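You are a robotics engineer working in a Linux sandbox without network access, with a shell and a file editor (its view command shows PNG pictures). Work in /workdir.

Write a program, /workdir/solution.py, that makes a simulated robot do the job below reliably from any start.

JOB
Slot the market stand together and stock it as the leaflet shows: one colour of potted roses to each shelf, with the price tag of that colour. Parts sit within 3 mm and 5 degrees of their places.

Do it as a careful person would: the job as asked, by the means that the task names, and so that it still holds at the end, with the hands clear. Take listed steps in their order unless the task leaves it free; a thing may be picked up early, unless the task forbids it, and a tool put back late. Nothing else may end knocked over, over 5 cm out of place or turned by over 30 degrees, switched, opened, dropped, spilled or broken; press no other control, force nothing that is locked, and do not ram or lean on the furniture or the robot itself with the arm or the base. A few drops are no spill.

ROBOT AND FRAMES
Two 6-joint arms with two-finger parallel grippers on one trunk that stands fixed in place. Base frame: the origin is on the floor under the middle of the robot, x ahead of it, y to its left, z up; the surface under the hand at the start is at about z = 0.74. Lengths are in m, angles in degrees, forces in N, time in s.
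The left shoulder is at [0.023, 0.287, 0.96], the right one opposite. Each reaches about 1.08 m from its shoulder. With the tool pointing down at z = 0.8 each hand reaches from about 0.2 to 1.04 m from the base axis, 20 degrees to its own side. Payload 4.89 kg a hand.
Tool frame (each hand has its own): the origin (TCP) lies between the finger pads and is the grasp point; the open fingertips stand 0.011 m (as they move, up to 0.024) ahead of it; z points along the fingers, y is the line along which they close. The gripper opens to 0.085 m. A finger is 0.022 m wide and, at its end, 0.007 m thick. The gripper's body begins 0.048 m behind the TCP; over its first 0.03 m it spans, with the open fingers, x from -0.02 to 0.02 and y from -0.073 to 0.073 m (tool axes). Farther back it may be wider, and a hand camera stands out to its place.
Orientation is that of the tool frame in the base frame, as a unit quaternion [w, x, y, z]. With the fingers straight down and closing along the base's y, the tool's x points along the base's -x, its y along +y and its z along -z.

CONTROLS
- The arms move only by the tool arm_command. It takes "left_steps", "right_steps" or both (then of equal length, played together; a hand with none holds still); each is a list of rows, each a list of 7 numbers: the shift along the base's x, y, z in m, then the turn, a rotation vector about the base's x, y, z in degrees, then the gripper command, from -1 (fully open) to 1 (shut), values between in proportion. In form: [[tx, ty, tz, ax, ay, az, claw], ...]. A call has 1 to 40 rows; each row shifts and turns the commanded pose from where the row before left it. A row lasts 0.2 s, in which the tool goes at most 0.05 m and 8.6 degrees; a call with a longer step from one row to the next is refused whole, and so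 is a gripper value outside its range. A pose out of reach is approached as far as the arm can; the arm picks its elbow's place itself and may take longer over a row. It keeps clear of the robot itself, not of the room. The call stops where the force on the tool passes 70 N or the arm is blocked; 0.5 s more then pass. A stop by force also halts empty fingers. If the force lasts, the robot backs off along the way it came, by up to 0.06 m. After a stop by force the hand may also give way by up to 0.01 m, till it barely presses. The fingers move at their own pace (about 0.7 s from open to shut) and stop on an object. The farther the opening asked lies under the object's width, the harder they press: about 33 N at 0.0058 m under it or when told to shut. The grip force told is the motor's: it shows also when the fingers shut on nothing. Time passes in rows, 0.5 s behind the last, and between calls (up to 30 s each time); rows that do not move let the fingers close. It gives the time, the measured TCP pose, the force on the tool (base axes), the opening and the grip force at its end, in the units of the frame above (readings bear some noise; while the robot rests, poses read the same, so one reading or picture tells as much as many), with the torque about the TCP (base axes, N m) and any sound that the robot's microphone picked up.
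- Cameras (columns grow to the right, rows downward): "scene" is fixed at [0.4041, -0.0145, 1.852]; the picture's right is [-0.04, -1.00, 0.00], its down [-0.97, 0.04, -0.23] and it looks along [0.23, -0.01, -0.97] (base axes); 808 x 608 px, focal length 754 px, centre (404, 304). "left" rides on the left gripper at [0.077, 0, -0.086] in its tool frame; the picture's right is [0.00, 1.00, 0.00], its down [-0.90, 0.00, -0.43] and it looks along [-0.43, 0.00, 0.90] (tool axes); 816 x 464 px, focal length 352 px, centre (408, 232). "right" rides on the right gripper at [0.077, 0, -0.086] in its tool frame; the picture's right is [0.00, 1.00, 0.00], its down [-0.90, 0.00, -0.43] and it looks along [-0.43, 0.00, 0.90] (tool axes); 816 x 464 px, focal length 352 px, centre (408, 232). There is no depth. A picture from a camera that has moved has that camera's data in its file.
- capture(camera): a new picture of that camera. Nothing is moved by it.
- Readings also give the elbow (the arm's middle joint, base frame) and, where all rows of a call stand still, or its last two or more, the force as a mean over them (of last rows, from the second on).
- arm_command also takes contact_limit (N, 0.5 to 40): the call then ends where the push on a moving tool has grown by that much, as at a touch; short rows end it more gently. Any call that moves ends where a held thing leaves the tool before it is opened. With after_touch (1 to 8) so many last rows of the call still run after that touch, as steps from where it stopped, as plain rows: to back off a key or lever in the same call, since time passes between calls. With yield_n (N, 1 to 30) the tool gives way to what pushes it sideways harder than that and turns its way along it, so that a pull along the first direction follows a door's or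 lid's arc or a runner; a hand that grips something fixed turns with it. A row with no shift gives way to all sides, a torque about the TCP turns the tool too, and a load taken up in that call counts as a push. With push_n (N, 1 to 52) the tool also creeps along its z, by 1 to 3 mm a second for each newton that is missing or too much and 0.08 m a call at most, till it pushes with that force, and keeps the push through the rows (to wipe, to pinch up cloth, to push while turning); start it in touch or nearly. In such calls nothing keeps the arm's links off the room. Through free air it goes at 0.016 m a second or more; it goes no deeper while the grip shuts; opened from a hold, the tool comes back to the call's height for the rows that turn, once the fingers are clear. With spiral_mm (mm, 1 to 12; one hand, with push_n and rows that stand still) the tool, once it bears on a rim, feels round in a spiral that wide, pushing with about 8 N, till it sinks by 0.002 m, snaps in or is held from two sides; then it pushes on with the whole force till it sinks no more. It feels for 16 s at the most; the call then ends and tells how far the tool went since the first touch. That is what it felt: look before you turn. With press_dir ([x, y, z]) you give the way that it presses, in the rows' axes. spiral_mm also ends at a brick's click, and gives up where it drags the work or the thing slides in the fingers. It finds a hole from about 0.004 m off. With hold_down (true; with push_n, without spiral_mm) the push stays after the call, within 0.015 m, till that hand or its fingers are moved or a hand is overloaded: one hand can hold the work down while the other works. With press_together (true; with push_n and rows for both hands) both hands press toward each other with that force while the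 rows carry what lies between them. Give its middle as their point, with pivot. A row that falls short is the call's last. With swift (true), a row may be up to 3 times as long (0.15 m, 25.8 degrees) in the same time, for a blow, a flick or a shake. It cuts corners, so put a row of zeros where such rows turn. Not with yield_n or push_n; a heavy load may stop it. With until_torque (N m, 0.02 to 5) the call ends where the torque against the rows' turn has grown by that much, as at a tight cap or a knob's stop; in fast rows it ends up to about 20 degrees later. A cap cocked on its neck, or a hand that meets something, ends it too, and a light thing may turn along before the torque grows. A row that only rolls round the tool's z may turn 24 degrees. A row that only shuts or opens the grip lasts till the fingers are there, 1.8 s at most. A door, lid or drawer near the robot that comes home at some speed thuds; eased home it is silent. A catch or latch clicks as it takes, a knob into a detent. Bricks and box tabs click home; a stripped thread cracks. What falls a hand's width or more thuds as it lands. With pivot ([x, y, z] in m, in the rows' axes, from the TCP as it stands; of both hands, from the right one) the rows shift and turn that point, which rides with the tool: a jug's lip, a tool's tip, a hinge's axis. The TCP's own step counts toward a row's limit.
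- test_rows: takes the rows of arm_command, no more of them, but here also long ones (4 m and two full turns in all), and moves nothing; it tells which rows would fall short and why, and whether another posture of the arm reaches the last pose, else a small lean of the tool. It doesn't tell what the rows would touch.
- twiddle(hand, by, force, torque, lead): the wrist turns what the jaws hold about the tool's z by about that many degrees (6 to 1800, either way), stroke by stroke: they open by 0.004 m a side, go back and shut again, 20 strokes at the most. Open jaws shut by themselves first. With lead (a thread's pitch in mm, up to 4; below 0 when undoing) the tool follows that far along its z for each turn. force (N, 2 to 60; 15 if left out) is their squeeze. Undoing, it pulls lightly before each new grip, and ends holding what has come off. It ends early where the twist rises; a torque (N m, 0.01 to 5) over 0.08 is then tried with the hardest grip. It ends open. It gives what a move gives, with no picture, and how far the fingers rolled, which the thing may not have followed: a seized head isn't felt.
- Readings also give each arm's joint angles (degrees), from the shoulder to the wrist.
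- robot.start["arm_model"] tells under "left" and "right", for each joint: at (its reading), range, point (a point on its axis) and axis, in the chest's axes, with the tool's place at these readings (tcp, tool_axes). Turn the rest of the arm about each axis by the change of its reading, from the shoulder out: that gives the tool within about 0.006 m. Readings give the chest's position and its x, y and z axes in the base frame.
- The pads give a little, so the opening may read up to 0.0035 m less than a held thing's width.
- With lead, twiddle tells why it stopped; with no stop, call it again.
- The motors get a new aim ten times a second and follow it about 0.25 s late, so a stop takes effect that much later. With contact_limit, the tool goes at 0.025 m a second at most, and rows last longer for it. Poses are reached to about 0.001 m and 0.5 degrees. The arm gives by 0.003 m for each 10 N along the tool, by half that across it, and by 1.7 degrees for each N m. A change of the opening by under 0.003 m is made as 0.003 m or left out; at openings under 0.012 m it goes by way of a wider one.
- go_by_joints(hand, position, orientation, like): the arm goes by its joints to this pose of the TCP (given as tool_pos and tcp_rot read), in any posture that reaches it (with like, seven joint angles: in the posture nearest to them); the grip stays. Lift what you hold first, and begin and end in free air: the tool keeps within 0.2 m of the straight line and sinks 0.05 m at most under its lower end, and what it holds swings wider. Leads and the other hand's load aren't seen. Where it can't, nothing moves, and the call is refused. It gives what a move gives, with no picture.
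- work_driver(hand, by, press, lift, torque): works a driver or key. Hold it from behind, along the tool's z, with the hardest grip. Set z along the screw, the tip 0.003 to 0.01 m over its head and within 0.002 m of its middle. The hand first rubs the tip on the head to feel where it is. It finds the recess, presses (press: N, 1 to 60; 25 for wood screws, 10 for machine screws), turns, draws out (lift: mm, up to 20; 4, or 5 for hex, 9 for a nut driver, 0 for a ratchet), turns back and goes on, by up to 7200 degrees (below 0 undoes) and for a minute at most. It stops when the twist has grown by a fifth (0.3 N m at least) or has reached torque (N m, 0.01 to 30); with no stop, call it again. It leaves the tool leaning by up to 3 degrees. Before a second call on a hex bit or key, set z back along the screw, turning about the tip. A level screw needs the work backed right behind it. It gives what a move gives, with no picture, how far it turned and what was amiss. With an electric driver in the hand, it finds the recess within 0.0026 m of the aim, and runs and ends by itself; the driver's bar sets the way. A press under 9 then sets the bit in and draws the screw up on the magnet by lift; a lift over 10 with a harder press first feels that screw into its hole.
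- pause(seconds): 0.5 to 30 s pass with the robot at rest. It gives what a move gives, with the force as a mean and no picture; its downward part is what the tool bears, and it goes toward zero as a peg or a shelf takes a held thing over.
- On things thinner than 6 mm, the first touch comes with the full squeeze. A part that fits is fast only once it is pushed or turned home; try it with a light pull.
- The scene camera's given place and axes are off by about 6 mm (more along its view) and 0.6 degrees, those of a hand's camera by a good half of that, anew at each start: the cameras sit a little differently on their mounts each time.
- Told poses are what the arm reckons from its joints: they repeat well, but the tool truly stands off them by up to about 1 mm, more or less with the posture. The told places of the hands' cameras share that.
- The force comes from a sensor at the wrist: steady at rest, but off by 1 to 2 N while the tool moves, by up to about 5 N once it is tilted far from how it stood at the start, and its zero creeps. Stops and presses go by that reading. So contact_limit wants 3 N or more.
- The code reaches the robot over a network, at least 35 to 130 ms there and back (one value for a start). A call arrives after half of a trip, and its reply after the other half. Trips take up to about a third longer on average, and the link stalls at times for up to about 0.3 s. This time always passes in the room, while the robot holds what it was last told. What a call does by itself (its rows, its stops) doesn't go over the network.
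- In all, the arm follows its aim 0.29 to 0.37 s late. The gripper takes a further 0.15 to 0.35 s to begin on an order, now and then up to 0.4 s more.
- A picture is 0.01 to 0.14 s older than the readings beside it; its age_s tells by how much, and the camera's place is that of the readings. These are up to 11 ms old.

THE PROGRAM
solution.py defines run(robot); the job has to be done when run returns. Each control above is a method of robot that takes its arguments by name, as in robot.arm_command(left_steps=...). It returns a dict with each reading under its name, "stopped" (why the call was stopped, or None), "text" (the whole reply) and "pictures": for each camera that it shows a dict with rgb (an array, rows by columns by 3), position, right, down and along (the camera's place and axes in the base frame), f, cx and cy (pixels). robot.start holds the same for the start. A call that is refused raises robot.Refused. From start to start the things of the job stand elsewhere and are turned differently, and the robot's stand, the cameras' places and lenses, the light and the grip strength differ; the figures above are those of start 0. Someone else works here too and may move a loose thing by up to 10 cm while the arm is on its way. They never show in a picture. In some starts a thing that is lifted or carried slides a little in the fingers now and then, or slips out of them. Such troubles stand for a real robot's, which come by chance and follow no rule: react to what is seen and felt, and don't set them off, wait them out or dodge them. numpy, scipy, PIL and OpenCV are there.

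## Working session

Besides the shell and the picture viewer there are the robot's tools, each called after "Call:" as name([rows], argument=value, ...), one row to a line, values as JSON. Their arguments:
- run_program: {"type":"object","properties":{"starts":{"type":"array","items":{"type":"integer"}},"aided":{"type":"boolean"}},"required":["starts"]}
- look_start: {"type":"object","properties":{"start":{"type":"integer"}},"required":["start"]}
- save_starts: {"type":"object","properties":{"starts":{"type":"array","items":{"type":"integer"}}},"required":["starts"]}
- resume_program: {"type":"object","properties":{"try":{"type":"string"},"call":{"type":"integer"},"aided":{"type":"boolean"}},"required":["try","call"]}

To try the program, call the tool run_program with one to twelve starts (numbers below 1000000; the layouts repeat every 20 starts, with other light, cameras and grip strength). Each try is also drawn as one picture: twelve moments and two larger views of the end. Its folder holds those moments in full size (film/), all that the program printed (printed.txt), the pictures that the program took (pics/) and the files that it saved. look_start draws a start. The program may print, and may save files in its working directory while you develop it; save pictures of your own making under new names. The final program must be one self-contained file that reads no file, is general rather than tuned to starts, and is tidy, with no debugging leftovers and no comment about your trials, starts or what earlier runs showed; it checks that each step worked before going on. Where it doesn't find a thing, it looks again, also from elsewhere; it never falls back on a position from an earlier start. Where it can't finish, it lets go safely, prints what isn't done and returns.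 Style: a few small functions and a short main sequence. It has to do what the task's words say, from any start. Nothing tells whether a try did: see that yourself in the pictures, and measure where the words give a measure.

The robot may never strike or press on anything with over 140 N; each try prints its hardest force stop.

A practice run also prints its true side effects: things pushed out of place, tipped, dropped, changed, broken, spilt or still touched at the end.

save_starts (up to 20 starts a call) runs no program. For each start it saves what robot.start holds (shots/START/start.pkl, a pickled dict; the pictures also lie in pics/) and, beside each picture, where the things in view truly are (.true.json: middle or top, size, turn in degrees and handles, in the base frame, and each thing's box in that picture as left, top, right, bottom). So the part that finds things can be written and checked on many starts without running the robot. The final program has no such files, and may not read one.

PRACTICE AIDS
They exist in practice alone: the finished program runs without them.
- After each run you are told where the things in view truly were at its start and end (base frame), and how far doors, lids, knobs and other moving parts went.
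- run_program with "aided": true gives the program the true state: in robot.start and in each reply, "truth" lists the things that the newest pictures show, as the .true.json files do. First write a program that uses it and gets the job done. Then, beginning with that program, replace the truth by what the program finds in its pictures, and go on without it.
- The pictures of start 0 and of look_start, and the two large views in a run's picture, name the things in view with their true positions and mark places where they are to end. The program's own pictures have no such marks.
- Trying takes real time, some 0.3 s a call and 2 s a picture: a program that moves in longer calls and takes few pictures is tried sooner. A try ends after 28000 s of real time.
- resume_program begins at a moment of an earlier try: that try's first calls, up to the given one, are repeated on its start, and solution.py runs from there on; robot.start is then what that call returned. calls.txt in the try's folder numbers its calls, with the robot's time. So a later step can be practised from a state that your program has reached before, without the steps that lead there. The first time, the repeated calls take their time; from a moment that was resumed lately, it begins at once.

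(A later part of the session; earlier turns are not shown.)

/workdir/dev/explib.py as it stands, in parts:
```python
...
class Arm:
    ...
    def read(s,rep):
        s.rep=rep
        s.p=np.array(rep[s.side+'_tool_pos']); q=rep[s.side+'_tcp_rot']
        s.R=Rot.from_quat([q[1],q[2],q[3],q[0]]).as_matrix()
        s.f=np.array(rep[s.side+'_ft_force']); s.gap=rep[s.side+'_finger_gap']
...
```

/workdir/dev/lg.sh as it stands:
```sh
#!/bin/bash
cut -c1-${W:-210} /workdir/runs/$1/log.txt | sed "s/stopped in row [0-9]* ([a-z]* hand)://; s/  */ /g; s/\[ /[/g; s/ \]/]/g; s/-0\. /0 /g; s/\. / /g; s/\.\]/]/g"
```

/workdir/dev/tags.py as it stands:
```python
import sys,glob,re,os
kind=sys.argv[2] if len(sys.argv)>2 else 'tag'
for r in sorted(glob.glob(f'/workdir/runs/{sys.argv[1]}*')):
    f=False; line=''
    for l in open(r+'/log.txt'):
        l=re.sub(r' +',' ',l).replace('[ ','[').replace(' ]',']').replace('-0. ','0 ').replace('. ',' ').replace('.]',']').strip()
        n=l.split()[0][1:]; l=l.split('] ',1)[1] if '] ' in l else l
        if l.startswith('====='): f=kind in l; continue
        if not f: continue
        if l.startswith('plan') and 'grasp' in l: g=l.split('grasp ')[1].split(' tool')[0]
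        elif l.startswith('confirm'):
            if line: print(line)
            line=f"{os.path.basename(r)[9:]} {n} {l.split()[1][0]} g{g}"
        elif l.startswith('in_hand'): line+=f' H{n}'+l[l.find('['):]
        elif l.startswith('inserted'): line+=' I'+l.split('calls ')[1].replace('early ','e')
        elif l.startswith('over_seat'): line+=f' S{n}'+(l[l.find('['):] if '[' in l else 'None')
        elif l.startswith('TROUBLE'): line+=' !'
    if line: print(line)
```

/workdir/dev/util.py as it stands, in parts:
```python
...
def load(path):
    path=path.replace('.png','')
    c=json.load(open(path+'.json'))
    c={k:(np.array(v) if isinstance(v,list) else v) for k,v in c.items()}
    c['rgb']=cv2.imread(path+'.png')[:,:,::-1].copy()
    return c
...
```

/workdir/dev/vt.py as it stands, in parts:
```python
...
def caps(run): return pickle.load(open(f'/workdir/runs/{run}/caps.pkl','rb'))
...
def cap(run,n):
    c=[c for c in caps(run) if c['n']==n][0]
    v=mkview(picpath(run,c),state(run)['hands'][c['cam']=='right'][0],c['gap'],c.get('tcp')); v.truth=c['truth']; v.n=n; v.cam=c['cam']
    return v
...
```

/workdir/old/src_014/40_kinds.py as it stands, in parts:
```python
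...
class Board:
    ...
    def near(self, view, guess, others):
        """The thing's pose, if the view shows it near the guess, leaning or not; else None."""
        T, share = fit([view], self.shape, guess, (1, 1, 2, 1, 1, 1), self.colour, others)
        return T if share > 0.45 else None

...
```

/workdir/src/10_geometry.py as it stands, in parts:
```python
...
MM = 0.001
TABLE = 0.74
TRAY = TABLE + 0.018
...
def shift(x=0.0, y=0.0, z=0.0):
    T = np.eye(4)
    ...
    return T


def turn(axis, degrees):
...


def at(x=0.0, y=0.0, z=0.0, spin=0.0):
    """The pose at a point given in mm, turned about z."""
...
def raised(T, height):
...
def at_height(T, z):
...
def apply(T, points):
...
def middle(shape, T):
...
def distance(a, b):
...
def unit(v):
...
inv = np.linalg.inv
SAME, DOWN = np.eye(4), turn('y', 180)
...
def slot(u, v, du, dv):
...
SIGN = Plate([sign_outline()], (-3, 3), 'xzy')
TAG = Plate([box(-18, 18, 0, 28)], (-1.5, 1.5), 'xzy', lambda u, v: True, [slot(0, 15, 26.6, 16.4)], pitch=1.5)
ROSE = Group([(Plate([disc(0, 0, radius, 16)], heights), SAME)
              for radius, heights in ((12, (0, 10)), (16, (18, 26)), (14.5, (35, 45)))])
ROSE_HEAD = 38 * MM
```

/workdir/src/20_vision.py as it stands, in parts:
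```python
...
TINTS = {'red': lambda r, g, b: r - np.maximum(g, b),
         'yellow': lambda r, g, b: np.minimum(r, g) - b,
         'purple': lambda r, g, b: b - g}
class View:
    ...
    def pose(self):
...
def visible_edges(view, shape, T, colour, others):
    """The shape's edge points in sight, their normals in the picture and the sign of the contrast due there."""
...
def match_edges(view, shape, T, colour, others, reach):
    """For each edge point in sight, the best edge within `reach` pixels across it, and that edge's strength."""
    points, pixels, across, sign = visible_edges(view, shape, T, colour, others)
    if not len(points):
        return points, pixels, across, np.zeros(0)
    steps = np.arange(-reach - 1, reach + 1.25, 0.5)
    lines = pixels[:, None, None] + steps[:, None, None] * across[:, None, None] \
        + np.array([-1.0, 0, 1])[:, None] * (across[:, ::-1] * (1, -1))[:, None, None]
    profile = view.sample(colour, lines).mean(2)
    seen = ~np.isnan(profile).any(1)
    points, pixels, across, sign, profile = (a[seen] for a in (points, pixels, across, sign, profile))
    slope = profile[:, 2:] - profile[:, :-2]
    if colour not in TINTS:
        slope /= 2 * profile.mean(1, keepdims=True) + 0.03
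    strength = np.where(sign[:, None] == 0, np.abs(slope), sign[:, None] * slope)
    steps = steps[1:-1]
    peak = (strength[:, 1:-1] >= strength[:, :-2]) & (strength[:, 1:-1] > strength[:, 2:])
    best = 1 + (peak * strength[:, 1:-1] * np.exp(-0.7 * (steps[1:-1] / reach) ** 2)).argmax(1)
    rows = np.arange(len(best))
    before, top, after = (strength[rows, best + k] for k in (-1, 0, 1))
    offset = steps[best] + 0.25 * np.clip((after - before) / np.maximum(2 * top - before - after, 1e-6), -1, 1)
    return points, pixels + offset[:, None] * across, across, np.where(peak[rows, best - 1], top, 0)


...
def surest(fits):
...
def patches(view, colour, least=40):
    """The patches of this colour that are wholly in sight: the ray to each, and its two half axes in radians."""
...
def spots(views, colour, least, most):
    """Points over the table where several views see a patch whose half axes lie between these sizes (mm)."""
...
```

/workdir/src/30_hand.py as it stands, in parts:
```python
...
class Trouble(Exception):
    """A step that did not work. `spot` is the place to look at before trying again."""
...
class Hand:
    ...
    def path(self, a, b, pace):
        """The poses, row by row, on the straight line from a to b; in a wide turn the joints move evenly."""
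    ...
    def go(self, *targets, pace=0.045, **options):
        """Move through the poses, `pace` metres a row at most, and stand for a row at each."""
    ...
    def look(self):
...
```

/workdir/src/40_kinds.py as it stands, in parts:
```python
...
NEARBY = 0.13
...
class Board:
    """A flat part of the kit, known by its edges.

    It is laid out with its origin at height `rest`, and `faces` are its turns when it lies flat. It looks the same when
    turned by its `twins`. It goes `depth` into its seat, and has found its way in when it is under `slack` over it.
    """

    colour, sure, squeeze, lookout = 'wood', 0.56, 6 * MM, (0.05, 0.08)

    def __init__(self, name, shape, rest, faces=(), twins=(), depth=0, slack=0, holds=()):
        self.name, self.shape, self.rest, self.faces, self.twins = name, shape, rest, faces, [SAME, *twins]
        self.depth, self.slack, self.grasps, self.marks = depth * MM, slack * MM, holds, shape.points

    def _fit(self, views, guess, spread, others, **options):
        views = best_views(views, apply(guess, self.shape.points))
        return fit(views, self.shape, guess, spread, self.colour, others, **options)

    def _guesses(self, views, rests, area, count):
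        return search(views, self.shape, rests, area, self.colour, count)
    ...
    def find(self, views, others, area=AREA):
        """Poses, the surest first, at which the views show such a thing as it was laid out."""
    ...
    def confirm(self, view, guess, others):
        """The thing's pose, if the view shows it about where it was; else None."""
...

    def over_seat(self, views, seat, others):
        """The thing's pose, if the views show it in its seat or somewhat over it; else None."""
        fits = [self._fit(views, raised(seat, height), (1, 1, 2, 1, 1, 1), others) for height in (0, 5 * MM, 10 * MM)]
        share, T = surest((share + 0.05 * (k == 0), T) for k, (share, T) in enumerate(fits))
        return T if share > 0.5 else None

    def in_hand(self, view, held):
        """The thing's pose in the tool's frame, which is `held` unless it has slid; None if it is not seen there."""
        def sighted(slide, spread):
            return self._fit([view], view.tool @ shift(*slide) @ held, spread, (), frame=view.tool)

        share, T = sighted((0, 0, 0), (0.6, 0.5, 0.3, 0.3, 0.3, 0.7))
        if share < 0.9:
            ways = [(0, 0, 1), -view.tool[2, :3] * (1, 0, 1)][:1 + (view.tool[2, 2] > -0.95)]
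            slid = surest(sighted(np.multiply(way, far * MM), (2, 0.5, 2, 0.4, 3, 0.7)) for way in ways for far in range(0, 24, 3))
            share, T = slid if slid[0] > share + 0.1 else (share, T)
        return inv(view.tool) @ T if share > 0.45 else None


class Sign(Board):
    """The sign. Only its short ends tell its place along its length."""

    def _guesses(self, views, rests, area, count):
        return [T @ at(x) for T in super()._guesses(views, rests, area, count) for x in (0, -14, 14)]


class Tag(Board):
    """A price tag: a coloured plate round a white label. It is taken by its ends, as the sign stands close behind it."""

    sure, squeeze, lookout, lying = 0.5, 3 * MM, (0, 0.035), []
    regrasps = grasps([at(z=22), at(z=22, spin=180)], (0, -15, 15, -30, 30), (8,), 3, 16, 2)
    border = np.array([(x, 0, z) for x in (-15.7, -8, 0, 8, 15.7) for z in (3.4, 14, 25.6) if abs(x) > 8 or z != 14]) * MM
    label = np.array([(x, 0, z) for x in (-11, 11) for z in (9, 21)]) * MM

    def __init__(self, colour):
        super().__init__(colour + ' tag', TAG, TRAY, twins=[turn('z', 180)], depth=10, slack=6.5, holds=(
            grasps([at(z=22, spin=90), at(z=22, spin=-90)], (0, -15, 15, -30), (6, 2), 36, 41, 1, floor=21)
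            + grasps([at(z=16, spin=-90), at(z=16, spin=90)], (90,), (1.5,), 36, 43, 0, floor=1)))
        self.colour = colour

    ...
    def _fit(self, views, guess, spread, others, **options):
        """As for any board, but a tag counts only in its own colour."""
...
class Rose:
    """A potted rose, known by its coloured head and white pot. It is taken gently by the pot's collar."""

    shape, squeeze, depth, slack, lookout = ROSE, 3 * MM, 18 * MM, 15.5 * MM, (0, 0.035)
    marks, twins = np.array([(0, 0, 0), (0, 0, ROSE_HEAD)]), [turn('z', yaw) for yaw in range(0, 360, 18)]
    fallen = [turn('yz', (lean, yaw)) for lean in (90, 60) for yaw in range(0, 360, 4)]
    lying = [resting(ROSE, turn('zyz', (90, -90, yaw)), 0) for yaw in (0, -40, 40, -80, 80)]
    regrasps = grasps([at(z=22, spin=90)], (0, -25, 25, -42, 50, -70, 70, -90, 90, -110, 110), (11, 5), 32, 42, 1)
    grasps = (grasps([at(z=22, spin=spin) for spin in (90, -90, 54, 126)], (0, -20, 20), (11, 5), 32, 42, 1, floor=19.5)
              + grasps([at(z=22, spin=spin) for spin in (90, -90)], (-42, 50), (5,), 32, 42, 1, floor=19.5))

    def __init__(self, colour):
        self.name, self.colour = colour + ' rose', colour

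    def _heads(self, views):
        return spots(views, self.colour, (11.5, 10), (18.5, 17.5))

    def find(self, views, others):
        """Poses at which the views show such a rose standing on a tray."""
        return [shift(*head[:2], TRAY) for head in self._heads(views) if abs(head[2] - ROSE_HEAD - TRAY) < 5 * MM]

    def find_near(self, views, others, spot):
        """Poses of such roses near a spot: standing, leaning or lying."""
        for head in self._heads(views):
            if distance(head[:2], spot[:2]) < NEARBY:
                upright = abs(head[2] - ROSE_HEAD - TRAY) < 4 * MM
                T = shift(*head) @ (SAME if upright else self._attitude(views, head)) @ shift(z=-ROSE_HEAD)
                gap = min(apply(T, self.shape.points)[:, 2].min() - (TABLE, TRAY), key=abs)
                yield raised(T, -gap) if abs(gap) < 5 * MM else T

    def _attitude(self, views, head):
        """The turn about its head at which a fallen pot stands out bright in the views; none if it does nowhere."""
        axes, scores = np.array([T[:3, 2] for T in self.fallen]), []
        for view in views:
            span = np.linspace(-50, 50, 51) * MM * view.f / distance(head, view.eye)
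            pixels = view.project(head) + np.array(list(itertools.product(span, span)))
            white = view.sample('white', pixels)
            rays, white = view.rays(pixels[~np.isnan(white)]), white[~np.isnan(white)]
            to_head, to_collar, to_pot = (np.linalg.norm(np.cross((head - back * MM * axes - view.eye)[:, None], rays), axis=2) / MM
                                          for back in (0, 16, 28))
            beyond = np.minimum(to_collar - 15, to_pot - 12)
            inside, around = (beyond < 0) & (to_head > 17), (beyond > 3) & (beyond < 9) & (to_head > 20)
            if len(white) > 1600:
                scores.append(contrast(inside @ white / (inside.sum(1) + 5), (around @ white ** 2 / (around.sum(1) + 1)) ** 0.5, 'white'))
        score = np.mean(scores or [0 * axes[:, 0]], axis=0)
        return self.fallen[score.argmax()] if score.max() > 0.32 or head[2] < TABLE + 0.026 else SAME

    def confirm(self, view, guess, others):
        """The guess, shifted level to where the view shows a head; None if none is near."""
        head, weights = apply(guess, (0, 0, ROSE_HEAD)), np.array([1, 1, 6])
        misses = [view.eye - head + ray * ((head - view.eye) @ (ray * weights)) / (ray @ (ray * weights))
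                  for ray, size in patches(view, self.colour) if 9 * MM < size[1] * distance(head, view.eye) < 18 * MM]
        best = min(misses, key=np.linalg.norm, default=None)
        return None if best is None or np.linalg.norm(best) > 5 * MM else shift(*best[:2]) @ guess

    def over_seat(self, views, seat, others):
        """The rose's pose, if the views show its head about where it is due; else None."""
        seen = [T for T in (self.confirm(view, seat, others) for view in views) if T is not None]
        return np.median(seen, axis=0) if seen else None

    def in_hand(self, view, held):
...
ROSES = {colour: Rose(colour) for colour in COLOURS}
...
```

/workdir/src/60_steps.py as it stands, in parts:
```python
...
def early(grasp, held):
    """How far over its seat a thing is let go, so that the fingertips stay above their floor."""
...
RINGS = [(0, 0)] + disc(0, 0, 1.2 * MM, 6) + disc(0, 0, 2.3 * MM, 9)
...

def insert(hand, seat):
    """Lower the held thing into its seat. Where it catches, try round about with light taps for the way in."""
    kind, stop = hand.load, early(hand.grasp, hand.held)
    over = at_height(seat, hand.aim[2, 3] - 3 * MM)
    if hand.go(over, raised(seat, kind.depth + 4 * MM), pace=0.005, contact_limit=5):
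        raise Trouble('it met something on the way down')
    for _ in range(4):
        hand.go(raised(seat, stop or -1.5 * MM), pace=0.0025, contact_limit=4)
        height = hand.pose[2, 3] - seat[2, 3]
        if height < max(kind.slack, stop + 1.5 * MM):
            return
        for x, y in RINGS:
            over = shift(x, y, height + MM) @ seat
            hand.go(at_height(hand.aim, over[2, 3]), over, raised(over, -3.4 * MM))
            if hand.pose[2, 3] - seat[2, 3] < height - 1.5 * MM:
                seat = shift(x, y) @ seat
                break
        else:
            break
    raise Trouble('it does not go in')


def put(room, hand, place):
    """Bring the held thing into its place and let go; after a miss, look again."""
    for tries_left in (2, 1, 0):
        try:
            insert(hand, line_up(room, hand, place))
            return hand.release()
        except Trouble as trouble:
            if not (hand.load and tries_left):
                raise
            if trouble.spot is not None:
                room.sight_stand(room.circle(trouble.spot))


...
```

View /workdir/dev/v.png

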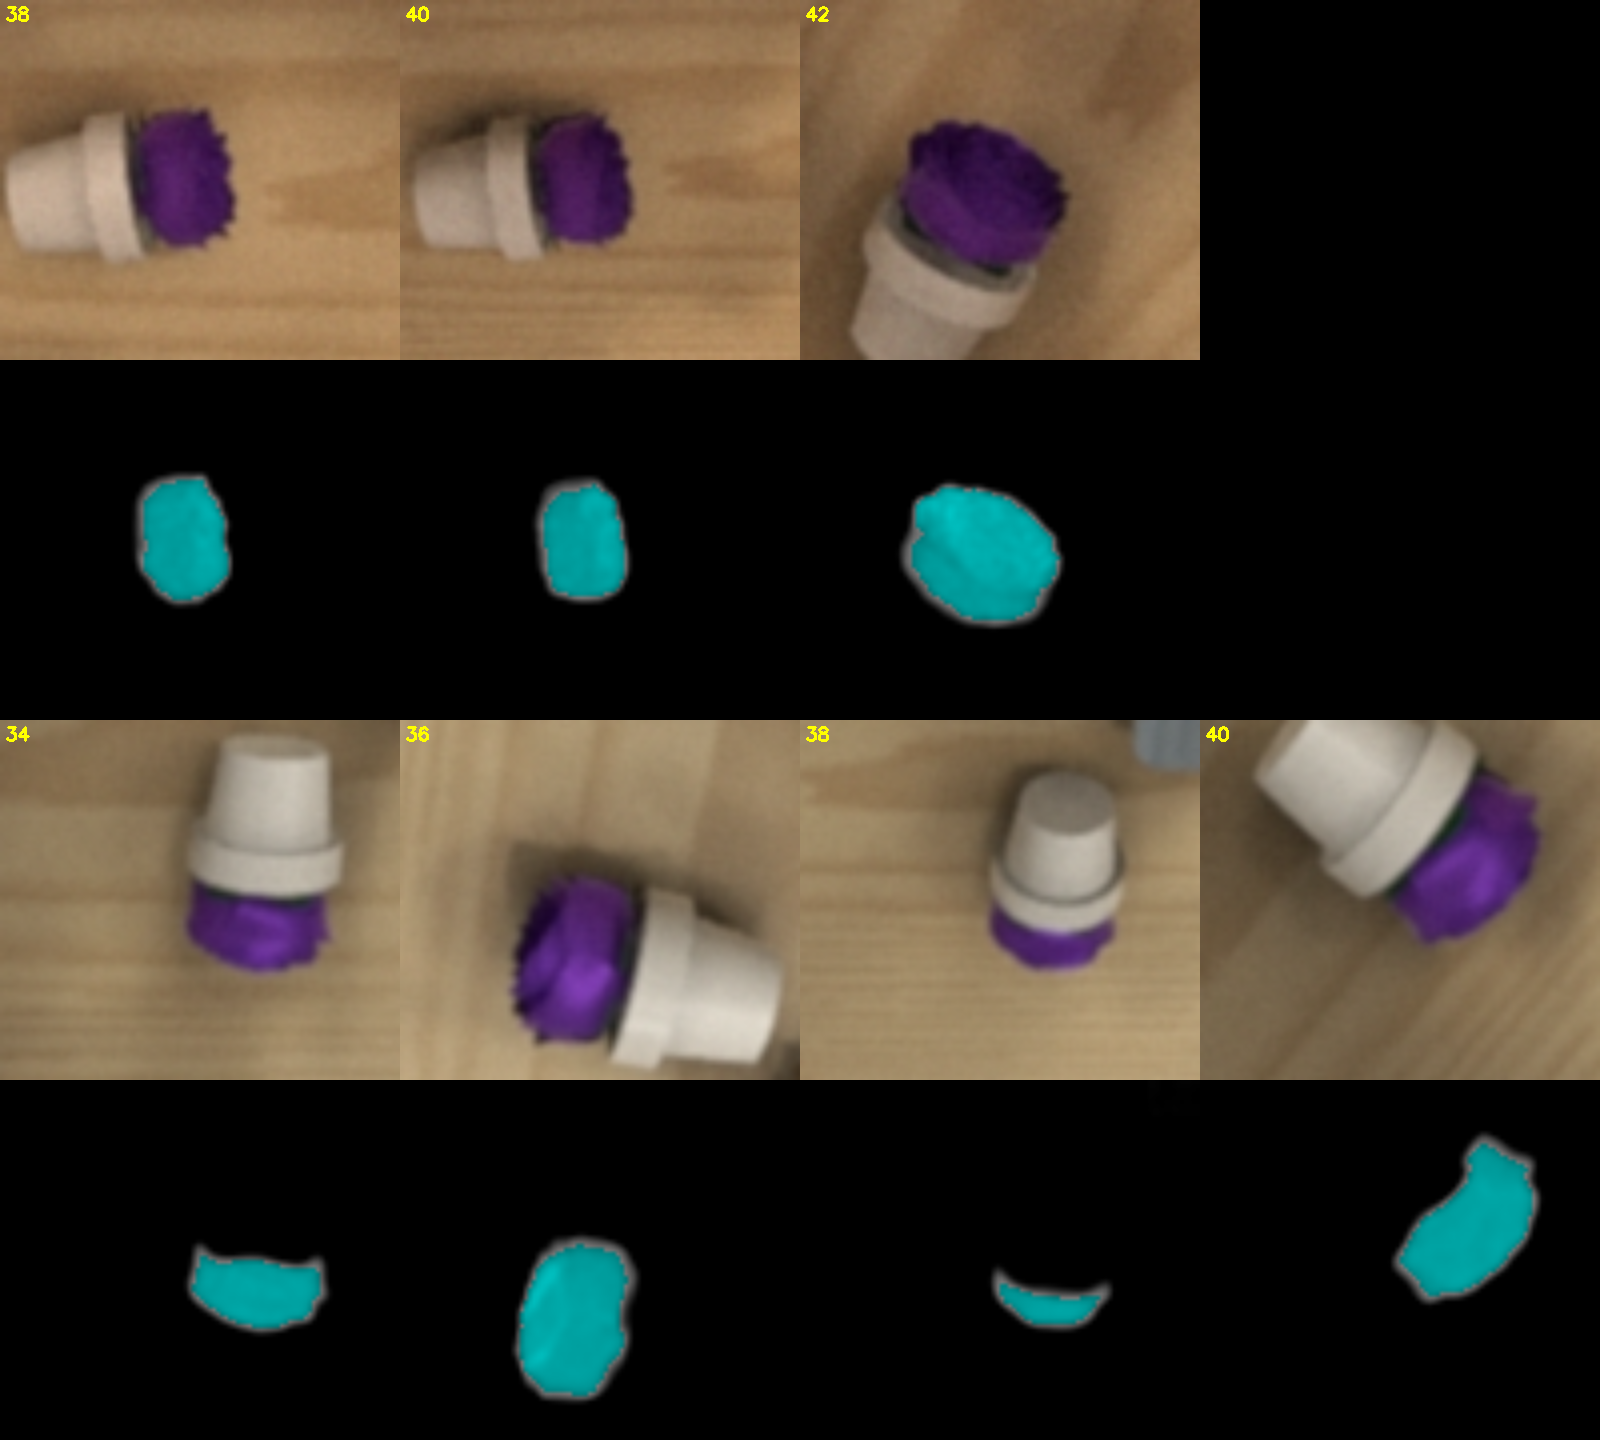

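```bash
cd /workdir; W=130 dev/lg.sh 016_start37 | awk -F'[][ ]' '$2>=137 && $2<=168' | sed 's/gap [0-9.]*//' ; echo; W=130 dev/lg.sh 016_start33 | awk -F'[][ ]' '$2>=83 && $2<=116' | sed 's/gap [0-9.]*//'
```

```text
[137 282] capture left
[137 282] stand 1 q0.82 [-0.28 -0.01 0.06]
[137 282] over_seat shelf [0.3 -0.2 0.7 0 -0.2 0] miss 1.1
[137 282] ===== shelf [0 38 98]
[137 282] plan 0.5 left at [628 242 770 -3] grasp [0 0 13 0 0 0] tool [628 242 783 0 0 -3]
[139 286] capture left
[139 286] confirm shelf q0.85 [-0.2 0.3 0 0 0 -0.1]
[140 290] l 15 CL5 [628.1 241.7 782.9] F [0.6 -0.1 -0.1]  
[141 292] l 1 [628 241.6 783] F [0.1 0.2 -0.2]  
[143 297] capture left
[143 297] in_hand shelf [0 0.5 -0.5 0 0 0.2]
[143 297] stand 1 q0.83 [0.12 -0.43 -0.16]
[144 304] l 28 CL5 e [-0.4 -0.4 12.6 0 -0.1 0.2] F [0.2 0.4 -0.5]  
[145 306] l 7 CL4 e [0.1 -0.2 1.9 0 -0.1 0.2] F [1.1 0.3 -0.6]  TOUCH
[146 308] l 6 e [0 -0.2 0.8 -0.1 -0.1 0.2] F [0.1 0.2 0.4]  
[147 310] l 6 e [1 0.4 0.7 -0.1 -0.1 0.2] F [0.5 0 0.7]  
[148 312] l 6 e [0.7 1.2 0.6 0 -0.1 0.2] F [0.4 0.2 0.8]  
[149 313] l 6 e [0 1 0.8 -0.1 -0.1 0.2] F [0.6 -0.3 0.1]  
[150 315] l 6 e [-0.8 0.1 0.6 -0.1 -0.2 0.2] F [2.5 0.3 1.4]  
[151 317] l 6 e [-0.6 -0.8 0.6 -0.1 -0.1 0.2] F [0.6 -0.1 0.7]  
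[152 319] l 6 e [0.3 -1 0.5 -0.1 -0.1 0.2] F [0.2 -0.1 -0.2]  
[153 321] l 6 e [1.9 -0.6 1.4 0 0.2 0.2] F [-3.7 0.3 2.2]  
[154 323] l 6 e [1.3 1.1 1.2 0 0 0.2] F [-1.9 -0.4 1.8]  
[155 325] l 6 e [0.5 2.5 0.6 0 -0.1 0.2] F [0.5 0 0.2]  
[156 327] l 6 e [-0.6 1.7 0.5 0 -0.1 0.2] F [0.2 0.1 0.8]  
[157 329] l 6 e [-1.5 0.5 0.8 -0.1 -0.2 0.2] F [3.2 0.3 0.7]  
[158 331] l 6 e [-1.8 -1.3 0.9 -0.2 -0.1 0.2] F [2.1 0.1 0.8]  
[159 333] l 6 e [-1.2 -2.3 0.4 -0.1 -0.1 0.2] F [0.4 0.2 0.6]  
[160 335] l 6 e [-0.2 -2.6 0.7 0 0 0.2] F [-2.3 -0.1 1.6]  
[161 337] l 6 e [1 -1.5 1.5 0 0 0.2] F [-2.6 -0.1 2.4]  
[161 337] TROUBLE in insert it does not go in None
[163 340] capture left
[163 340] in_hand shelf [0 0 0 0.2 -0.1 -0]
[163 340] stand 1 q0.82 [-0.01 -0.92 0.13]
[164 347] l 28 CL5 e [0.4 0.5 11.7 -0.2 0 0.1] F [0.7 0.1 -0.4]  
[165 349] l 7 CL4 e [0.3 0.4 0.8 -0.2 0 0.1] F [0.2 -0.1 0.6]  TOUCH
[165 349] inserted shelf calls 2 [0.3 0.4 0.8 -0.2 0 0.1] early 0.0
[166 350] l 1 [686.2 -10.6 869.3] F [0.2 -0.1 0]  

[84 186] capture left
[84 186] confirm shelf q0.80 [0 0.1 0 0 0 -0]
[85 190] l 15 CL5 [677.7 129.4 783.6] F [-0.1 0.2 0.2]  
[86 192] l 1 [677.7 129.4 783.6] F [-0.1 -0.1 0.2]  
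[88 198] capture left
[88 198] in_hand shelf [-0.2 -0.1 0.6 -0.1 0 -0.2]
[88 198] stand 1 q0.75 [-0.26 0.04 0.03]
[89 204] l 27 CL5 e [-0.5 -0.6 13.7 -0.2 -0.1 0.3] F [0.1 0.1 0.3]  
[90 206] l 7 CL4 e [-0.3 -0.6 2.7 -0.3 -0.1 0.3] F [-0.4 0.3 1.6]  TOUCH
[91 209] l 6 e [0 -0.2 2.6 -0.5 -0.1 0.2] F [-0.6 0.2 4.1]  
[92 211] l 6 e [0.5 -0.2 2.6 -0.3 -0.1 0.1] F [-4.8 1.5 5.5]  
[93 213] l 6 e [0.5 0.3 2.5 -0.4 -0.2 0.1] F [-2.1 0 4.2]  
[94 215] l 6 e [-0.4 0.7 2.4 -0.4 -0.2 0.3] F [-0.2 0.2 4]  
[95 217] l 6 e [-0.7 -0.1 2.5 -0.4 -0.2 0.3] F [-1 1.5 4.8]  
[96 219] l 6 e [-0.7 -1.4 2.6 -0.2 -0.1 0] F [-0.4 1.6 5.5]  
[97 221] l 6 e [0.2 -0.9 2.4 0 -0.1 0.1] F [-2.1 0.3 4.3]  
[98 223] l 6 e [1.3 -0.5 2.5 0 0.1 0] F [-4.8 -0.1 5.1]  
[99 225] l 6 e [1.6 1 2.4 -0.1 0 0] F [-3.4 -1.1 4.7]  
[100 227] l 6 e [0.7 1.8 2.6 -0.3 -0.1 -0] F [-0.1 -1.6 3.4]  
[101 229] l 6 e [-0.5 1.1 2.1 -0.2 -0.1 -0] F [1.9 -0.5 4.2]  
[102 231] l 6 e [-1.7 0.2 2.1 -0.2 -0.1 0] F [0 1.1 5.1]  
[103 233] l 6 e [-2.2 -0.8 2.4 -0.2 -0.1 0] F [-0.4 2 4]  
[104 235] l 6 e [-1.4 -1.6 2.5 0 0.1 -0] F [-2.4 2.5 4.7]  
[105 237] l 6 e [-0.1 -2.3 2.4 0.1 0.2 0.1] F [-3.6 2 4.5]  
[106 239] l 6 e [0.5 -1.8 2.5 0 0.1 0.1] F [-4.3 0.5 4.3]  
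[106 239] TROUBLE in insert it does not go in None
[108 241] capture left
[108 241] in_hand shelf [0.1 0 2.4 0 0.1 0]
[108 241] stand 1 q0.79 [0.86 0.26 -0.01]
[109 247] l 28 CL5 e [-0.3 0.2 11.9 0.2 0.1 -0] F [-0.3 -0.2 0.3]  
[110 250] l 7 CL4 e [-0.3 0.1 1.6 0.1 0 -0] F [0.2 0.3 1.1]  TOUCH
[110 250] inserted shelf calls 2 [-0.3 0.1 1.6 0.1 0 -0] early 0.0
[111 251] l 1 [653 -125.3 802.2] F [-0.4 0.5 0.8]  
[114 256] capture left
[114 256] stand 1 q0.77 [0.04 0 -0.04]
[114 256] over_seat shelf [0.1 0 -0.5 0 0 -0.1] miss 0.7
[114 256] ===== shelf [0 -12 62]
[114 256] plan 0.5 left at [663 275 770 6] grasp [0 0 13 0 0 0] tool [663 275 783 0 0 6]
[116 260] capture left
[116 260] confirm shelf q0.78 [0.1 0.1 0 0 0 -0]
```

```bash
cd /workdir; python3 dev/tags.py 016 rose | awk '{print}' | grep -E "I([3-9]|1[0-9])|!|miss [2-9]" | cut -c1-220
```

```text
31 217 r g[0 -12 36 33 -33 86] S217[-0.1 -2.6 0 0 0 0] miss 2.6
33 303 y g[0 -12 36 33 -33 86] S303[0.4 -3.3 0 0 0 -0] miss 3.3 !
35 272 y g[0 -12 36 33 -33 86] S272[-0.5 -1.9 0 0 0 0] miss 2.0
37 206 p g[0 0 34 0 0 90] S206[0.6 0.2 0 0 0 0] miss 0.6 ! ! ! ! ! !
37 496 y g[0 0 34 0 0 90] S496[-0.3 1.2 0 0 0 -0] miss 1.2 ! ! ! ! ! !
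38 162 p g[0 0 34 0 0 90] S162[-0.7 0.7 0 0 0 0] miss 1.0 ! ! ! ! ! !
38 474 y g[0 0 34 0 0 90] S474[0 0.8 0 0 0 0] miss 0.8 ! ! ! ! ! !
```

```bash
cd /workdir; cp -r src /tmp/src_016
python3 - <<'E'
import re
def sub(f,a,b):
    s=open(f).read(); assert s.count(a)==1,(f,a,s.count(a)); open(f,'w').write(s.replace(a,b))
sub('src/10_geometry.py','slot(0, 15, 26.6, 16.4)','slot(0, 15, 25.9, 16.3)')
sub('src/20_vision.py','''    """For each edge point in sight, the best edge within `reach` pixels across it, and that edge's strength."""
    points, pixels, across, sign = visible_edges(view, shape, T, colour, others)
    if not len(points):
        return points, pixels, across, np.zeros(0)
''','''    """For each edge point in sight, the best edge within `reach` pixels across it, and that edge's strength.

    From close by, a coloured thing's edges are taken by brightness, since those of its tint shift with the background.
    """
    points, pixels, across, sign = visible_edges(view, shape, T, colour, others)
    if not len(points):
        return points, pixels, across, np.zeros(0)
    if colour in TINTS and reach <= 2:
        colour, sign = 'wood', 0 * sign
''')
f='src/40_kinds.py'
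sub(f,'''    turned by its `twins`. It goes `depth` into its seat, and has found its way in when it is under `slack` over it.
    """

    colour, sure, squeeze, lookout = 'wood', 0.56, 6 * MM, (0.05, 0.08)
''','''    turned by its `twins`. It goes `depth` into its seat, and has found its way in when it is under `slack` over it.
    `play` is the doubt about its pose in the fingers, and `swings` the angles by which it may have turned in them.
    """

    colour, sure, squeeze, lookout = 'wood', 0.56, 6 * MM, (0.05, 0.08)
    play, swings = (0.6, 0.5, 0.3, 0.3, 0.3, 0.7), ()
''')
s=open(f).read()
a=s.index('    def in_hand(self, view, held):'); b=s.index('class Sign(Board)')
s=s[:a]+'''    def in_hand(self, view, held):
        """The thing's pose in the tool's frame, which is about `held` unless it has slid; None if it is not seen there."""
        def sighted(slip, spread=(2, 0.5, 2, 0.4, 3, 0.7)):
            return self._fit([view], view.tool @ slip @ held, spread, (), frame=view.tool)

        (share, T), slid = sighted(SAME, self.play), sighted(SAME)
        if slid[0] > share - 0.02 and distance(middle(self.shape, T), middle(self.shape, slid[1])) > 2 * MM:
            share, T = slid
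        if share < 0.9:
            ways = [(0, 0, 1), -view.tool[2, :3] * (1, 0, 1)][:1 + (view.tool[2, 2] > -0.95)]
            slips = [at(*np.multiply(way, far)) for way in ways for far in range(0, 24, 3)]
            slid = surest(map(sighted, slips + [at(z=17) @ turn('y', angle) @ at(z=-17) for angle in self.swings]))
            share, T = slid if slid[0] > share + 0.1 else (share, T)
        return inv(view.tool) @ T if share > 0.45 else None


'''+s[b:]
open(f,'w').write(s)
sub(f,'''    sure, squeeze, lookout, lying = 0.5, 3 * MM, (0, 0.035), []
''','''    sure, lookout, lying = 0.6, (0, 0.035), []
    play, swings = (1, 0.5, 0.4, 0.3, 2, 0.7), range(-35, 36, 7)
''')
sub(f,'depth=10, slack=6.5','depth=10, slack=3')
sub(f,'''    shape, squeeze, depth, slack, lookout = ROSE, 3 * MM, 18 * MM, 15.5 * MM, (0, 0.035)
''','''    shape, squeeze, depth, slack, lookout, swings = ROSE, 3 * MM, 18 * MM, 15.5 * MM, (0, 0.035), ()
''')
s=open(f).read()
a=s.index('    def _heads(self, views):'); b=s.index('    def _attitude(')
s=s[:a]+'''    def find(self, views, others):
        """Poses at which the views show such a rose standing on a tray."""
        heads = spots(views, self.colour, (11.5, 10), (18.5, 17.5))
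        return [shift(*head[:2], TRAY) for head in heads if abs(head[2] - ROSE_HEAD - TRAY) < 5 * MM]

    def find_near(self, views, others, spot):
        """Poses of such roses near a spot: standing, leaning or lying."""
        tags = [middle(TAG, T) for shape, T in others if shape is TAG]
        for head in spots(views, self.colour, (11.5, 6), (18.5, 17.5)):
            if distance(head[:2], spot[:2]) < NEARBY and all(distance(head, tag) > 0.015 for tag in tags):
                upright = abs(head[2] - ROSE_HEAD - TRAY) < 4 * MM
                T = shift(*head) @ (SAME if upright else self._attitude(views, head)) @ shift(z=-ROSE_HEAD)
                gap = min(apply(T, self.shape.points)[:, 2].min() - (TABLE, TRAY), key=abs)
                seen = self.over_seat(views, raised(T, -gap) if abs(gap) < 6 * MM else T, others)
                if seen is not None:
                    yield seen

'''+s[b:]
a=s.index('        head, weights = apply(guess, (0, 0, ROSE_HEAD))'); b=s.index('        best = min(misses, key=')
s=s[:a]+'''        head, axis, weights = apply(guess, (0, 0, ROSE_HEAD)), guess[:3, 2], np.array([1, 1, 6])
        reach, misses = distance(head, view.eye), []
        for ray, size in patches(view, self.colour):
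            (long, short), along = size * reach / MM, ray @ axis
            behind_pot = along > -0.3
            if 11 < long < 20 and short > (3.5 if behind_pot else 8):
                covered = behind_pot * max(np.hypot(10, 10.5 * along) - short, 0) * MM
                ray = ray - unit(axis - along * ray) * covered / reach
                misses.append(view.eye - head + ray * ((head - view.eye) @ (ray * weights)) / (ray @ (ray * weights)))
'''+s[b:]
open(f,'w').write(s)
f='src/60_steps.py'
s=open(f).read()
a=s.index('def insert(hand, seat):'); b=s.index('def put(')
s=s[:a]+'''def sink(hand, *targets, **options):
    """Take the held thing down through these poses. One that can swing in the fingers is then looked at."""
    hand.go(*targets, **options)
    if hand.load.swings:
        seen = hand.load.in_hand(hand.look(), hand.held)
        if seen is None or distance(seen[:3, 3], hand.held[:3, 3]) > 2 * MM:
            raise Trouble('it has shifted in the fingers')
    return hand.pose[2, 3]


def insert(hand, seat):
    """Lower the held thing into its seat. Where it catches, try round about with light taps for the way in."""
    kind, stop = hand.load, early(hand.grasp, hand.held)
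    over, home = at_height(seat, hand.aim[2, 3] - 3 * MM), seat[2, 3] + max(kind.slack, stop + 1.5 * MM)
    if hand.go(over, raised(seat, kind.depth + 4 * MM), pace=0.005, contact_limit=5):
        raise Trouble('it met something on the way down')
    z = np.inf
    for _ in range(5):
        z = rim = min(z, sink(hand, raised(seat, stop or -1.5 * MM), pace=0.0025, contact_limit=4))
        for x, y in RINGS:
            if z >= home:
                over = at_height(shift(x, y) @ seat, rim + 1.3 * MM)
                z = sink(hand, at_height(hand.aim, over[2, 3]), over, raised(over, -3.7 * MM))
            if z < home:
                return
            if z < rim - 1.1 * MM:
                seat = shift(x, y) @ seat
                break
            rim = max(rim, z)
        else:
            break
    raise Trouble('it does not go in')


'''+s[b:]
open(f,'w').write(s)
E
cat > dev/t22.py <<'E'
"""lying roses: find_near on the circle views after each stray, vs truth"""
exec(open('/workdir/dev/vt.py').read())
import re
for r in sorted(glob.glob('/workdir/runs/01[56]_start*')):
    run=os.path.basename(r); L=open(r+'/log.txt').read().split('\n'); done=set()
    for i,l in enumerate(L):
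        m=re.match(r'\[(\d+) \d+\] rescan (\d+) \[([^\]]*)\]',l)
        if not m or m[3] in done: continue
        done.add(m[3]); spot=np.array(m[3].split(),float)*1e-3
        ns=[c['n'] for c in caps(run) if c['n']<=int(m[1])][-int(m[2]):]; vs=[cap(run,n) for n in ns]
        tr={(t['name'],tuple(t['centre'])):t for v in vs for t in (v.truth or [])}
        tags=[(TAG,shift(*c)@at(z=-14+5)) for (nm,c) in tr if 'tag' in nm]
        for col,k in ROSES.items():
            for T in k.find_near(vs,tags,spot):
                c=apply(T,(0,0,.024)); near=min(tr,key=lambda q:distance(q[1],c)) if tr else None
                if T[2,2]<0.9 or near is None or distance(near[1],c)>0.002:
                    cf=[k.confirm(v,T,()) for v in vs]
                    print(run[4:],m[1],col,(c*1e3).round(),'ax',T[:3,2].round(2),near and (near[0][:12],((c-near[1])*1e3).round(1)),[None if q is None else round(1e3*distance(q[:3,3],T[:3,3]),1).item() for q in cf])
E
python3 dev/t22.py
```

```text
start5 283 purple [ 587. -372.  774.] ax [-0.62 -0.79  0.  ] ('potted rose', array([ 0.6,  0.9, -0.4])) [0.5, 0.1, 0.4, 0.5, 0.6]
start5 300 purple [ 587. -372.  774.] ax [-0.62 -0.79  0.  ] ('potted rose', array([ 0.9,  0.9, -0.4])) [0.1, 0.3, 0.0, 0.4, 0.7]
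start5 317 purple [ 587. -372.  774.] ax [-0.62 -0.79  0.  ] ('potted rose', array([ 1. ,  1. , -0.4])) [0.1, 0.1, 0.0, 0.3, 1.0]
start21 44 yellow [ 911. -406.  755.] ax [0. 0. 1.] ('potted rose', array([ 12.9,  -9.3, -26.7])) [None, None, None, 0.0]
start21 192 purple [771. 105. 865.] ax [0. 0. 1.] ('stand shelf', array([29.8,  6.5,  6.2])) [None, None, 0.0, 0.0]
start21 210 purple [771. 101. 874.] ax [0. 0. 1.] ('stand shelf', array([29.5,  1.6, 15.5])) [0.0, None, None, 0.0]
start21 230 purple [772. 102. 866.] ax [0. 0. 1.] ('stand shelf', array([30.7,  3.4,  6.8])) [0.7, None, 0.0, 0.9]
start22 54 yellow [ 512. -332.  756.] ax [-1.  0.  0.] ('potted rose', array([ 1.5,  0.7, -0.4])) [0.4, 0.5, 0.6, 0.0, 0.1]
start24 62 yellow [ 462. -331.  756.] ax [-1.   -0.07  0.  ] ('potted rose', array([ 2.7,  0.3, -0.4])) [0.1, 0.1, 1.1, 0.7, 0.5]
start28 46 purple [ 630. -283.  782.] ax [0. 0. 1.] ('potted rose', array([53.3, 18.6,  0. ])) [0.2, None, 0.7, 1.0, 0.4]
start28 231 purple [738. 101. 867.] ax [0. 0. 1.] ('stand shelf', array([32.5,  2. ,  7.7])) [0.6, None, 0.1, 0.1]
start28 231 red [738.  50. 830.] ax [0. 0. 1.] ('potted rose', array([ 0. ,  1.3, -1.9])) [0.7, 0.1, 0.1, 0.3]
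start28 231 red [686.  50. 830.] ax [0. 0. 1.] ('potted rose', array([ 0.6,  1.2, -1.6])) [0.2, 0.1, None, 0.3]
start31 42 red [ 568. -336.  756.] ax [-1.   -0.07  0.  ] ('potted rose', array([ 2.2, -0.5, -0.4])) [0.2, 0.5, 1.2, 0.7, 0.0]
start33 44 purple [ 637. -447.  782.] ax [0. 0. 1.] ('potted rose', array([-61.4,   6.2,   0. ])) [0.4, 1.6, None, 1.8, 0.5]
start33 52 yellow [ 598. -672.  756.] ax [-0.17  0.98  0.  ] ('potted rose', array([ 0.7, -2.1, -0.4])) [0.0, 1.0, 0.4, 0.2]
start33 314 purple [ 754. -158.  866.] ax [0. 0. 1.] ('stand shelf', array([  1.3, -33.1,   7. ])) [0.3, 0.2, 0.1, 0.1, None]
start33 314 purple [ 755. -105.  866.] ax [0. 0. 1.] ('potted rose', array([ 0.7,  0. , -2.3])) [0.1, None, None, 0.1, None]
start33 314 red [ 704. -158.  830.] ax [0. 0. 1.] ('potted rose', array([ 0.9, -0.8, -2.4])) [0.1, 0.5, 0.2, 0.3, 0.3]
start33 314 red [ 704. -104.  830.] ax [0. 0. 1.] ('potted rose', array([-0.5,  0.2, -2.3])) [0.5, 0.4, None, 0.4, 0.5]
start33 314 red [705. -51. 829.] ax [0. 0. 1.] ('potted rose', array([ 0.8,  0.2, -2.6])) [None, 0.2, 0.8, None, 0.2]
start33 314 yellow [ 653. -159.  794.] ax [0. 0. 1.] ('potted rose', array([ 0.3, -0.7, -2.4])) [0.8, 0.0, 0.1, 0.4, 0.6]
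start33 314 yellow [ 654. -105.  794.] ax [0. 0. 1.] ('potted rose', array([ 0. , -0.4, -2.2])) [0.6, 0.4, 0.1, 0.2, 0.8]
start33 314 yellow [654. -51. 793.] ax [0. 0. 1.] ('potted rose', array([ 0.9, -0.4, -2.6])) [0.1, None, 1.0, 0.1, 0.2]
start34 56 purple [ 626. -352.  782.] ax [0. 0. 1.] ('potted rose', array([66.9,  5.7,  0. ])) [0.6, 0.8, None, 0.9, 0.6]
start35 42 yellow [ 895. -557.  756.] ax [0.03 1.   0.  ] ('potted rose', array([ 0.6, -1.3, -0.4])) [0.3, 0.1, 0.6]
start35 186 purple [731.  -9. 868.] ax [0. 0. 1.] ('stand shelf', array([ 1.3, 21.2,  9. ])) [None, None, 0.7, None, 0.7]
start37 42 purple [ 797. -550.  756.] ax [-0.17  0.98  0.  ] ('potted rose', array([ 1.6, -1.7, -0.4])) [0.1, 0.6, 1.0]
start37 52 purple [ 513. -416.  782.] ax [0. 0. 1.] ('potted rose', array([  8.7, -63. ,   0. ])) [0.7, 0.3, 0.3, 0.6, 0.6]
start37 62 yellow [ 660. -269.  782.] ax [0. 0. 1.] ('potted rose', array([-2.2, -0.5,  0. ])) [0.3, 0.7, 1.2, 0.8, None]
start37 215 purple [ 796. -550.  756.] ax [-0.17  0.98  0.  ] ('potted rose', array([ 1.1, -1.5, -0.4])) [0.2, 0.8, 0.7]
start38 40 purple [ 922. -553.  756.] ax [ 1.   -0.07  0.  ] ('potted rose', array([-1.6,  0.4, -0.4])) [0.4, 1.0, 0.5, 0.3]
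start38 385 purple [ 804. -103.  866.] ax [0. 0. 1.] ('stand shelf', array([ 0.8, 22. ,  7.1])) [None, None, 0.3, None, 0.3]
```

```bash
cd /workdir; python3 - <<'E'
def sub(f,a,b):
    s=open(f).read(); assert s.count(a)==1,(f,a,s.count(a)); open(f,'w').write(s.replace(a,b))
sub('src/10_geometry.py','ROSE_HEAD = 38 * MM','ROSE_HEAD = 36 * MM')
f='src/40_kinds.py'
sub(f,'''                seen = self.over_seat(views, raised(T, -gap) if abs(gap) < 6 * MM else T, others)
                if seen is not None:
                    yield seen
''','''                seen = self._sightings(views, raised(T, -gap) if abs(gap) < 6 * MM else T)
                if len(seen) > 1 and head[2] > TABLE + 0.009:
                    yield np.median(seen, axis=0)
''')
sub(f,'''        seen = [T for T in (self.confirm(view, seat, others) for view in views) if T is not None]
        return np.median(seen, axis=0) if seen else None
''','''        seen = self._sightings(views, seat)
        return np.median(seen, axis=0) if seen else None
''')
sub(f,'''    def over_seat(self, views, seat, others):
        """The rose's pose''','''    def _sightings(self, views, guess):
        return [T for T in (self.confirm(view, guess, ()) for view in views) if T is not None]

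    def over_seat(self, views, seat, others):
        """The rose's pose''')
sub(f,'for back in (0, 16, 28))','for back in (0, 14, 26))')
E
python3 dev/t22.py | grep -v "stand shelf"; cat dev/t12.py | head -40
```

```text
start5 283 purple [ 585. -374.  774.] ax [-0.62 -0.79  0.  ] ('potted rose', array([-0.6, -0.6, -0.4])) [0.5, 0.1, 0.4, 0.5, 0.6]
start5 300 purple [ 586. -374.  774.] ax [-0.62 -0.79  0.  ] ('potted rose', array([-0.3, -0.7, -0.4])) [0.1, 0.3, 0.0, 0.4, 0.7]
start5 317 purple [ 586. -374.  774.] ax [-0.62 -0.79  0.  ] ('potted rose', array([-0.2, -0.6, -0.4])) [0.1, 0.1, 0.0, 0.3, 1.0]
start21 192 purple [721.  95. 870.] ax [0. 0. 1.] ('potted rose', array([1.2, 0.4, 2.4])) [0.2, 0.2, None, None]
start22 54 yellow [ 510. -332.  756.] ax [-1.  0.  0.] ('potted rose', array([-0.5,  0.7, -0.4])) [0.4, 0.5, 0.6, 0.0, 0.1]
start24 62 yellow [ 460. -331.  756.] ax [-1.   -0.07  0.  ] ('potted rose', array([ 0.7,  0.1, -0.4])) [0.1, 0.1, 1.1, 0.7, 0.5]
start28 46 purple [ 613. -163.  782.] ax [0. 0. 1.] ('potted rose', array([1.8, 1.4, 0. ])) [0.5, 0.6, None, 0.3, 0.2]
start28 46 purple [ 632. -284.  782.] ax [0. 0. 1.] ('potted rose', array([54.7, 18.3,  0. ])) [0.3, None, 0.2, 0.4, 1.1]
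start31 42 red [ 566. -336.  756.] ax [-1.   -0.07  0.  ] ('potted rose', array([ 0.2, -0.6, -0.4])) [0.2, 0.5, 1.2, 0.7, 0.0]
start33 44 purple [ 638. -447.  782.] ax [0. 0. 1.] ('potted rose', array([-60. ,   6.5,   0. ])) [0.5, 0.5, None, 0.4, 0.6]
start33 52 yellow [ 597. -670.  756.] ax [-0.17  0.98  0.  ] ('potted rose', array([ 0.3, -0.1, -0.4])) [0.0, 1.0, 0.4, 0.2]
start34 56 purple [ 628. -352.  782.] ax [0. 0. 1.] ('potted rose', array([-66.3,  -4.6,   0. ])) [0.4, 1.2, None, 0.3, 0.8]
start35 42 yellow [ 895. -555.  756.] ax [0.03 1.   0.  ] ('potted rose', array([ 0.7,  0.7, -0.4])) [0.3, 0.1, 0.6]
start37 42 purple [ 796. -548.  756.] ax [-0.17  0.98  0.  ] ('potted rose', array([ 1.2,  0.3, -0.4])) [0.1, 0.6, 1.0]
start37 52 purple [ 514. -416.  782.] ax [0. 0. 1.] ('potted rose', array([  9.6, -63. ,   0. ])) [0.5, 1.5, 1.7, 0.6, 1.4]
start37 215 purple [ 796. -548.  756.] ax [-0.17  0.98  0.  ] ('potted rose', array([ 0.8,  0.5, -0.4])) [0.2, 0.8, 0.7]
start38 40 purple [ 924. -553.  756.] ax [ 1.   -0.07  0.  ] ('potted rose', array([ 0.4,  0.2, -0.4])) [0.4, 1.0, 0.5, 0.3]
"""offline: calibration + take_stock on the recorded views"""
exec(open('/workdir/dev/vt.py').read())
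for R in sys.argv[1:]:
    s=int(R.split('start')[1]); room=Room(FakeRobot(s)); allv=[]
    for h in room.hands:
        cs=[c for c in caps(R) if c['cam']==h.name][:8]
        vs=[cap(R,c['n']) for c in cs]
        old=vs[0].lens.copy()
        for v in vs: v.lens=h.lens
        foot=FOOT_BOARD.find(sorted(vs[:3], key=lambda view: abs(view.eye[1]))[:1], ())[0]
        for chosen, reaches in ((vs[-5:], (14, 10, 6, 3, 2)), (vs, (4, 3, 2))):
            share, foot = fit(chosen, FOOT, foot, (10, 10, 3, 0, 0, 2), reaches=reaches, lens_spread=LENS_SPREAD)
        print(R,h.name,'%.2f'%share,xyzh(foot),h.lens*[1e3,1e3,1e3,1,1,1],old*[1e3,1e3,1e3,1,1,1]); allv+=vs
    room.stand=at_height(foot,TRAY)
    t=time.time(); room.take_stock(allv)
    print('%.0fs'%(time.time()-t),{k.name:[xyzh(T).round().astype(int)[[0,1,3]].tolist() for T in room.loose[k]] for k in KINDS},'LACKS',[k.name for k in KINDS if room.lacks(k)])
```

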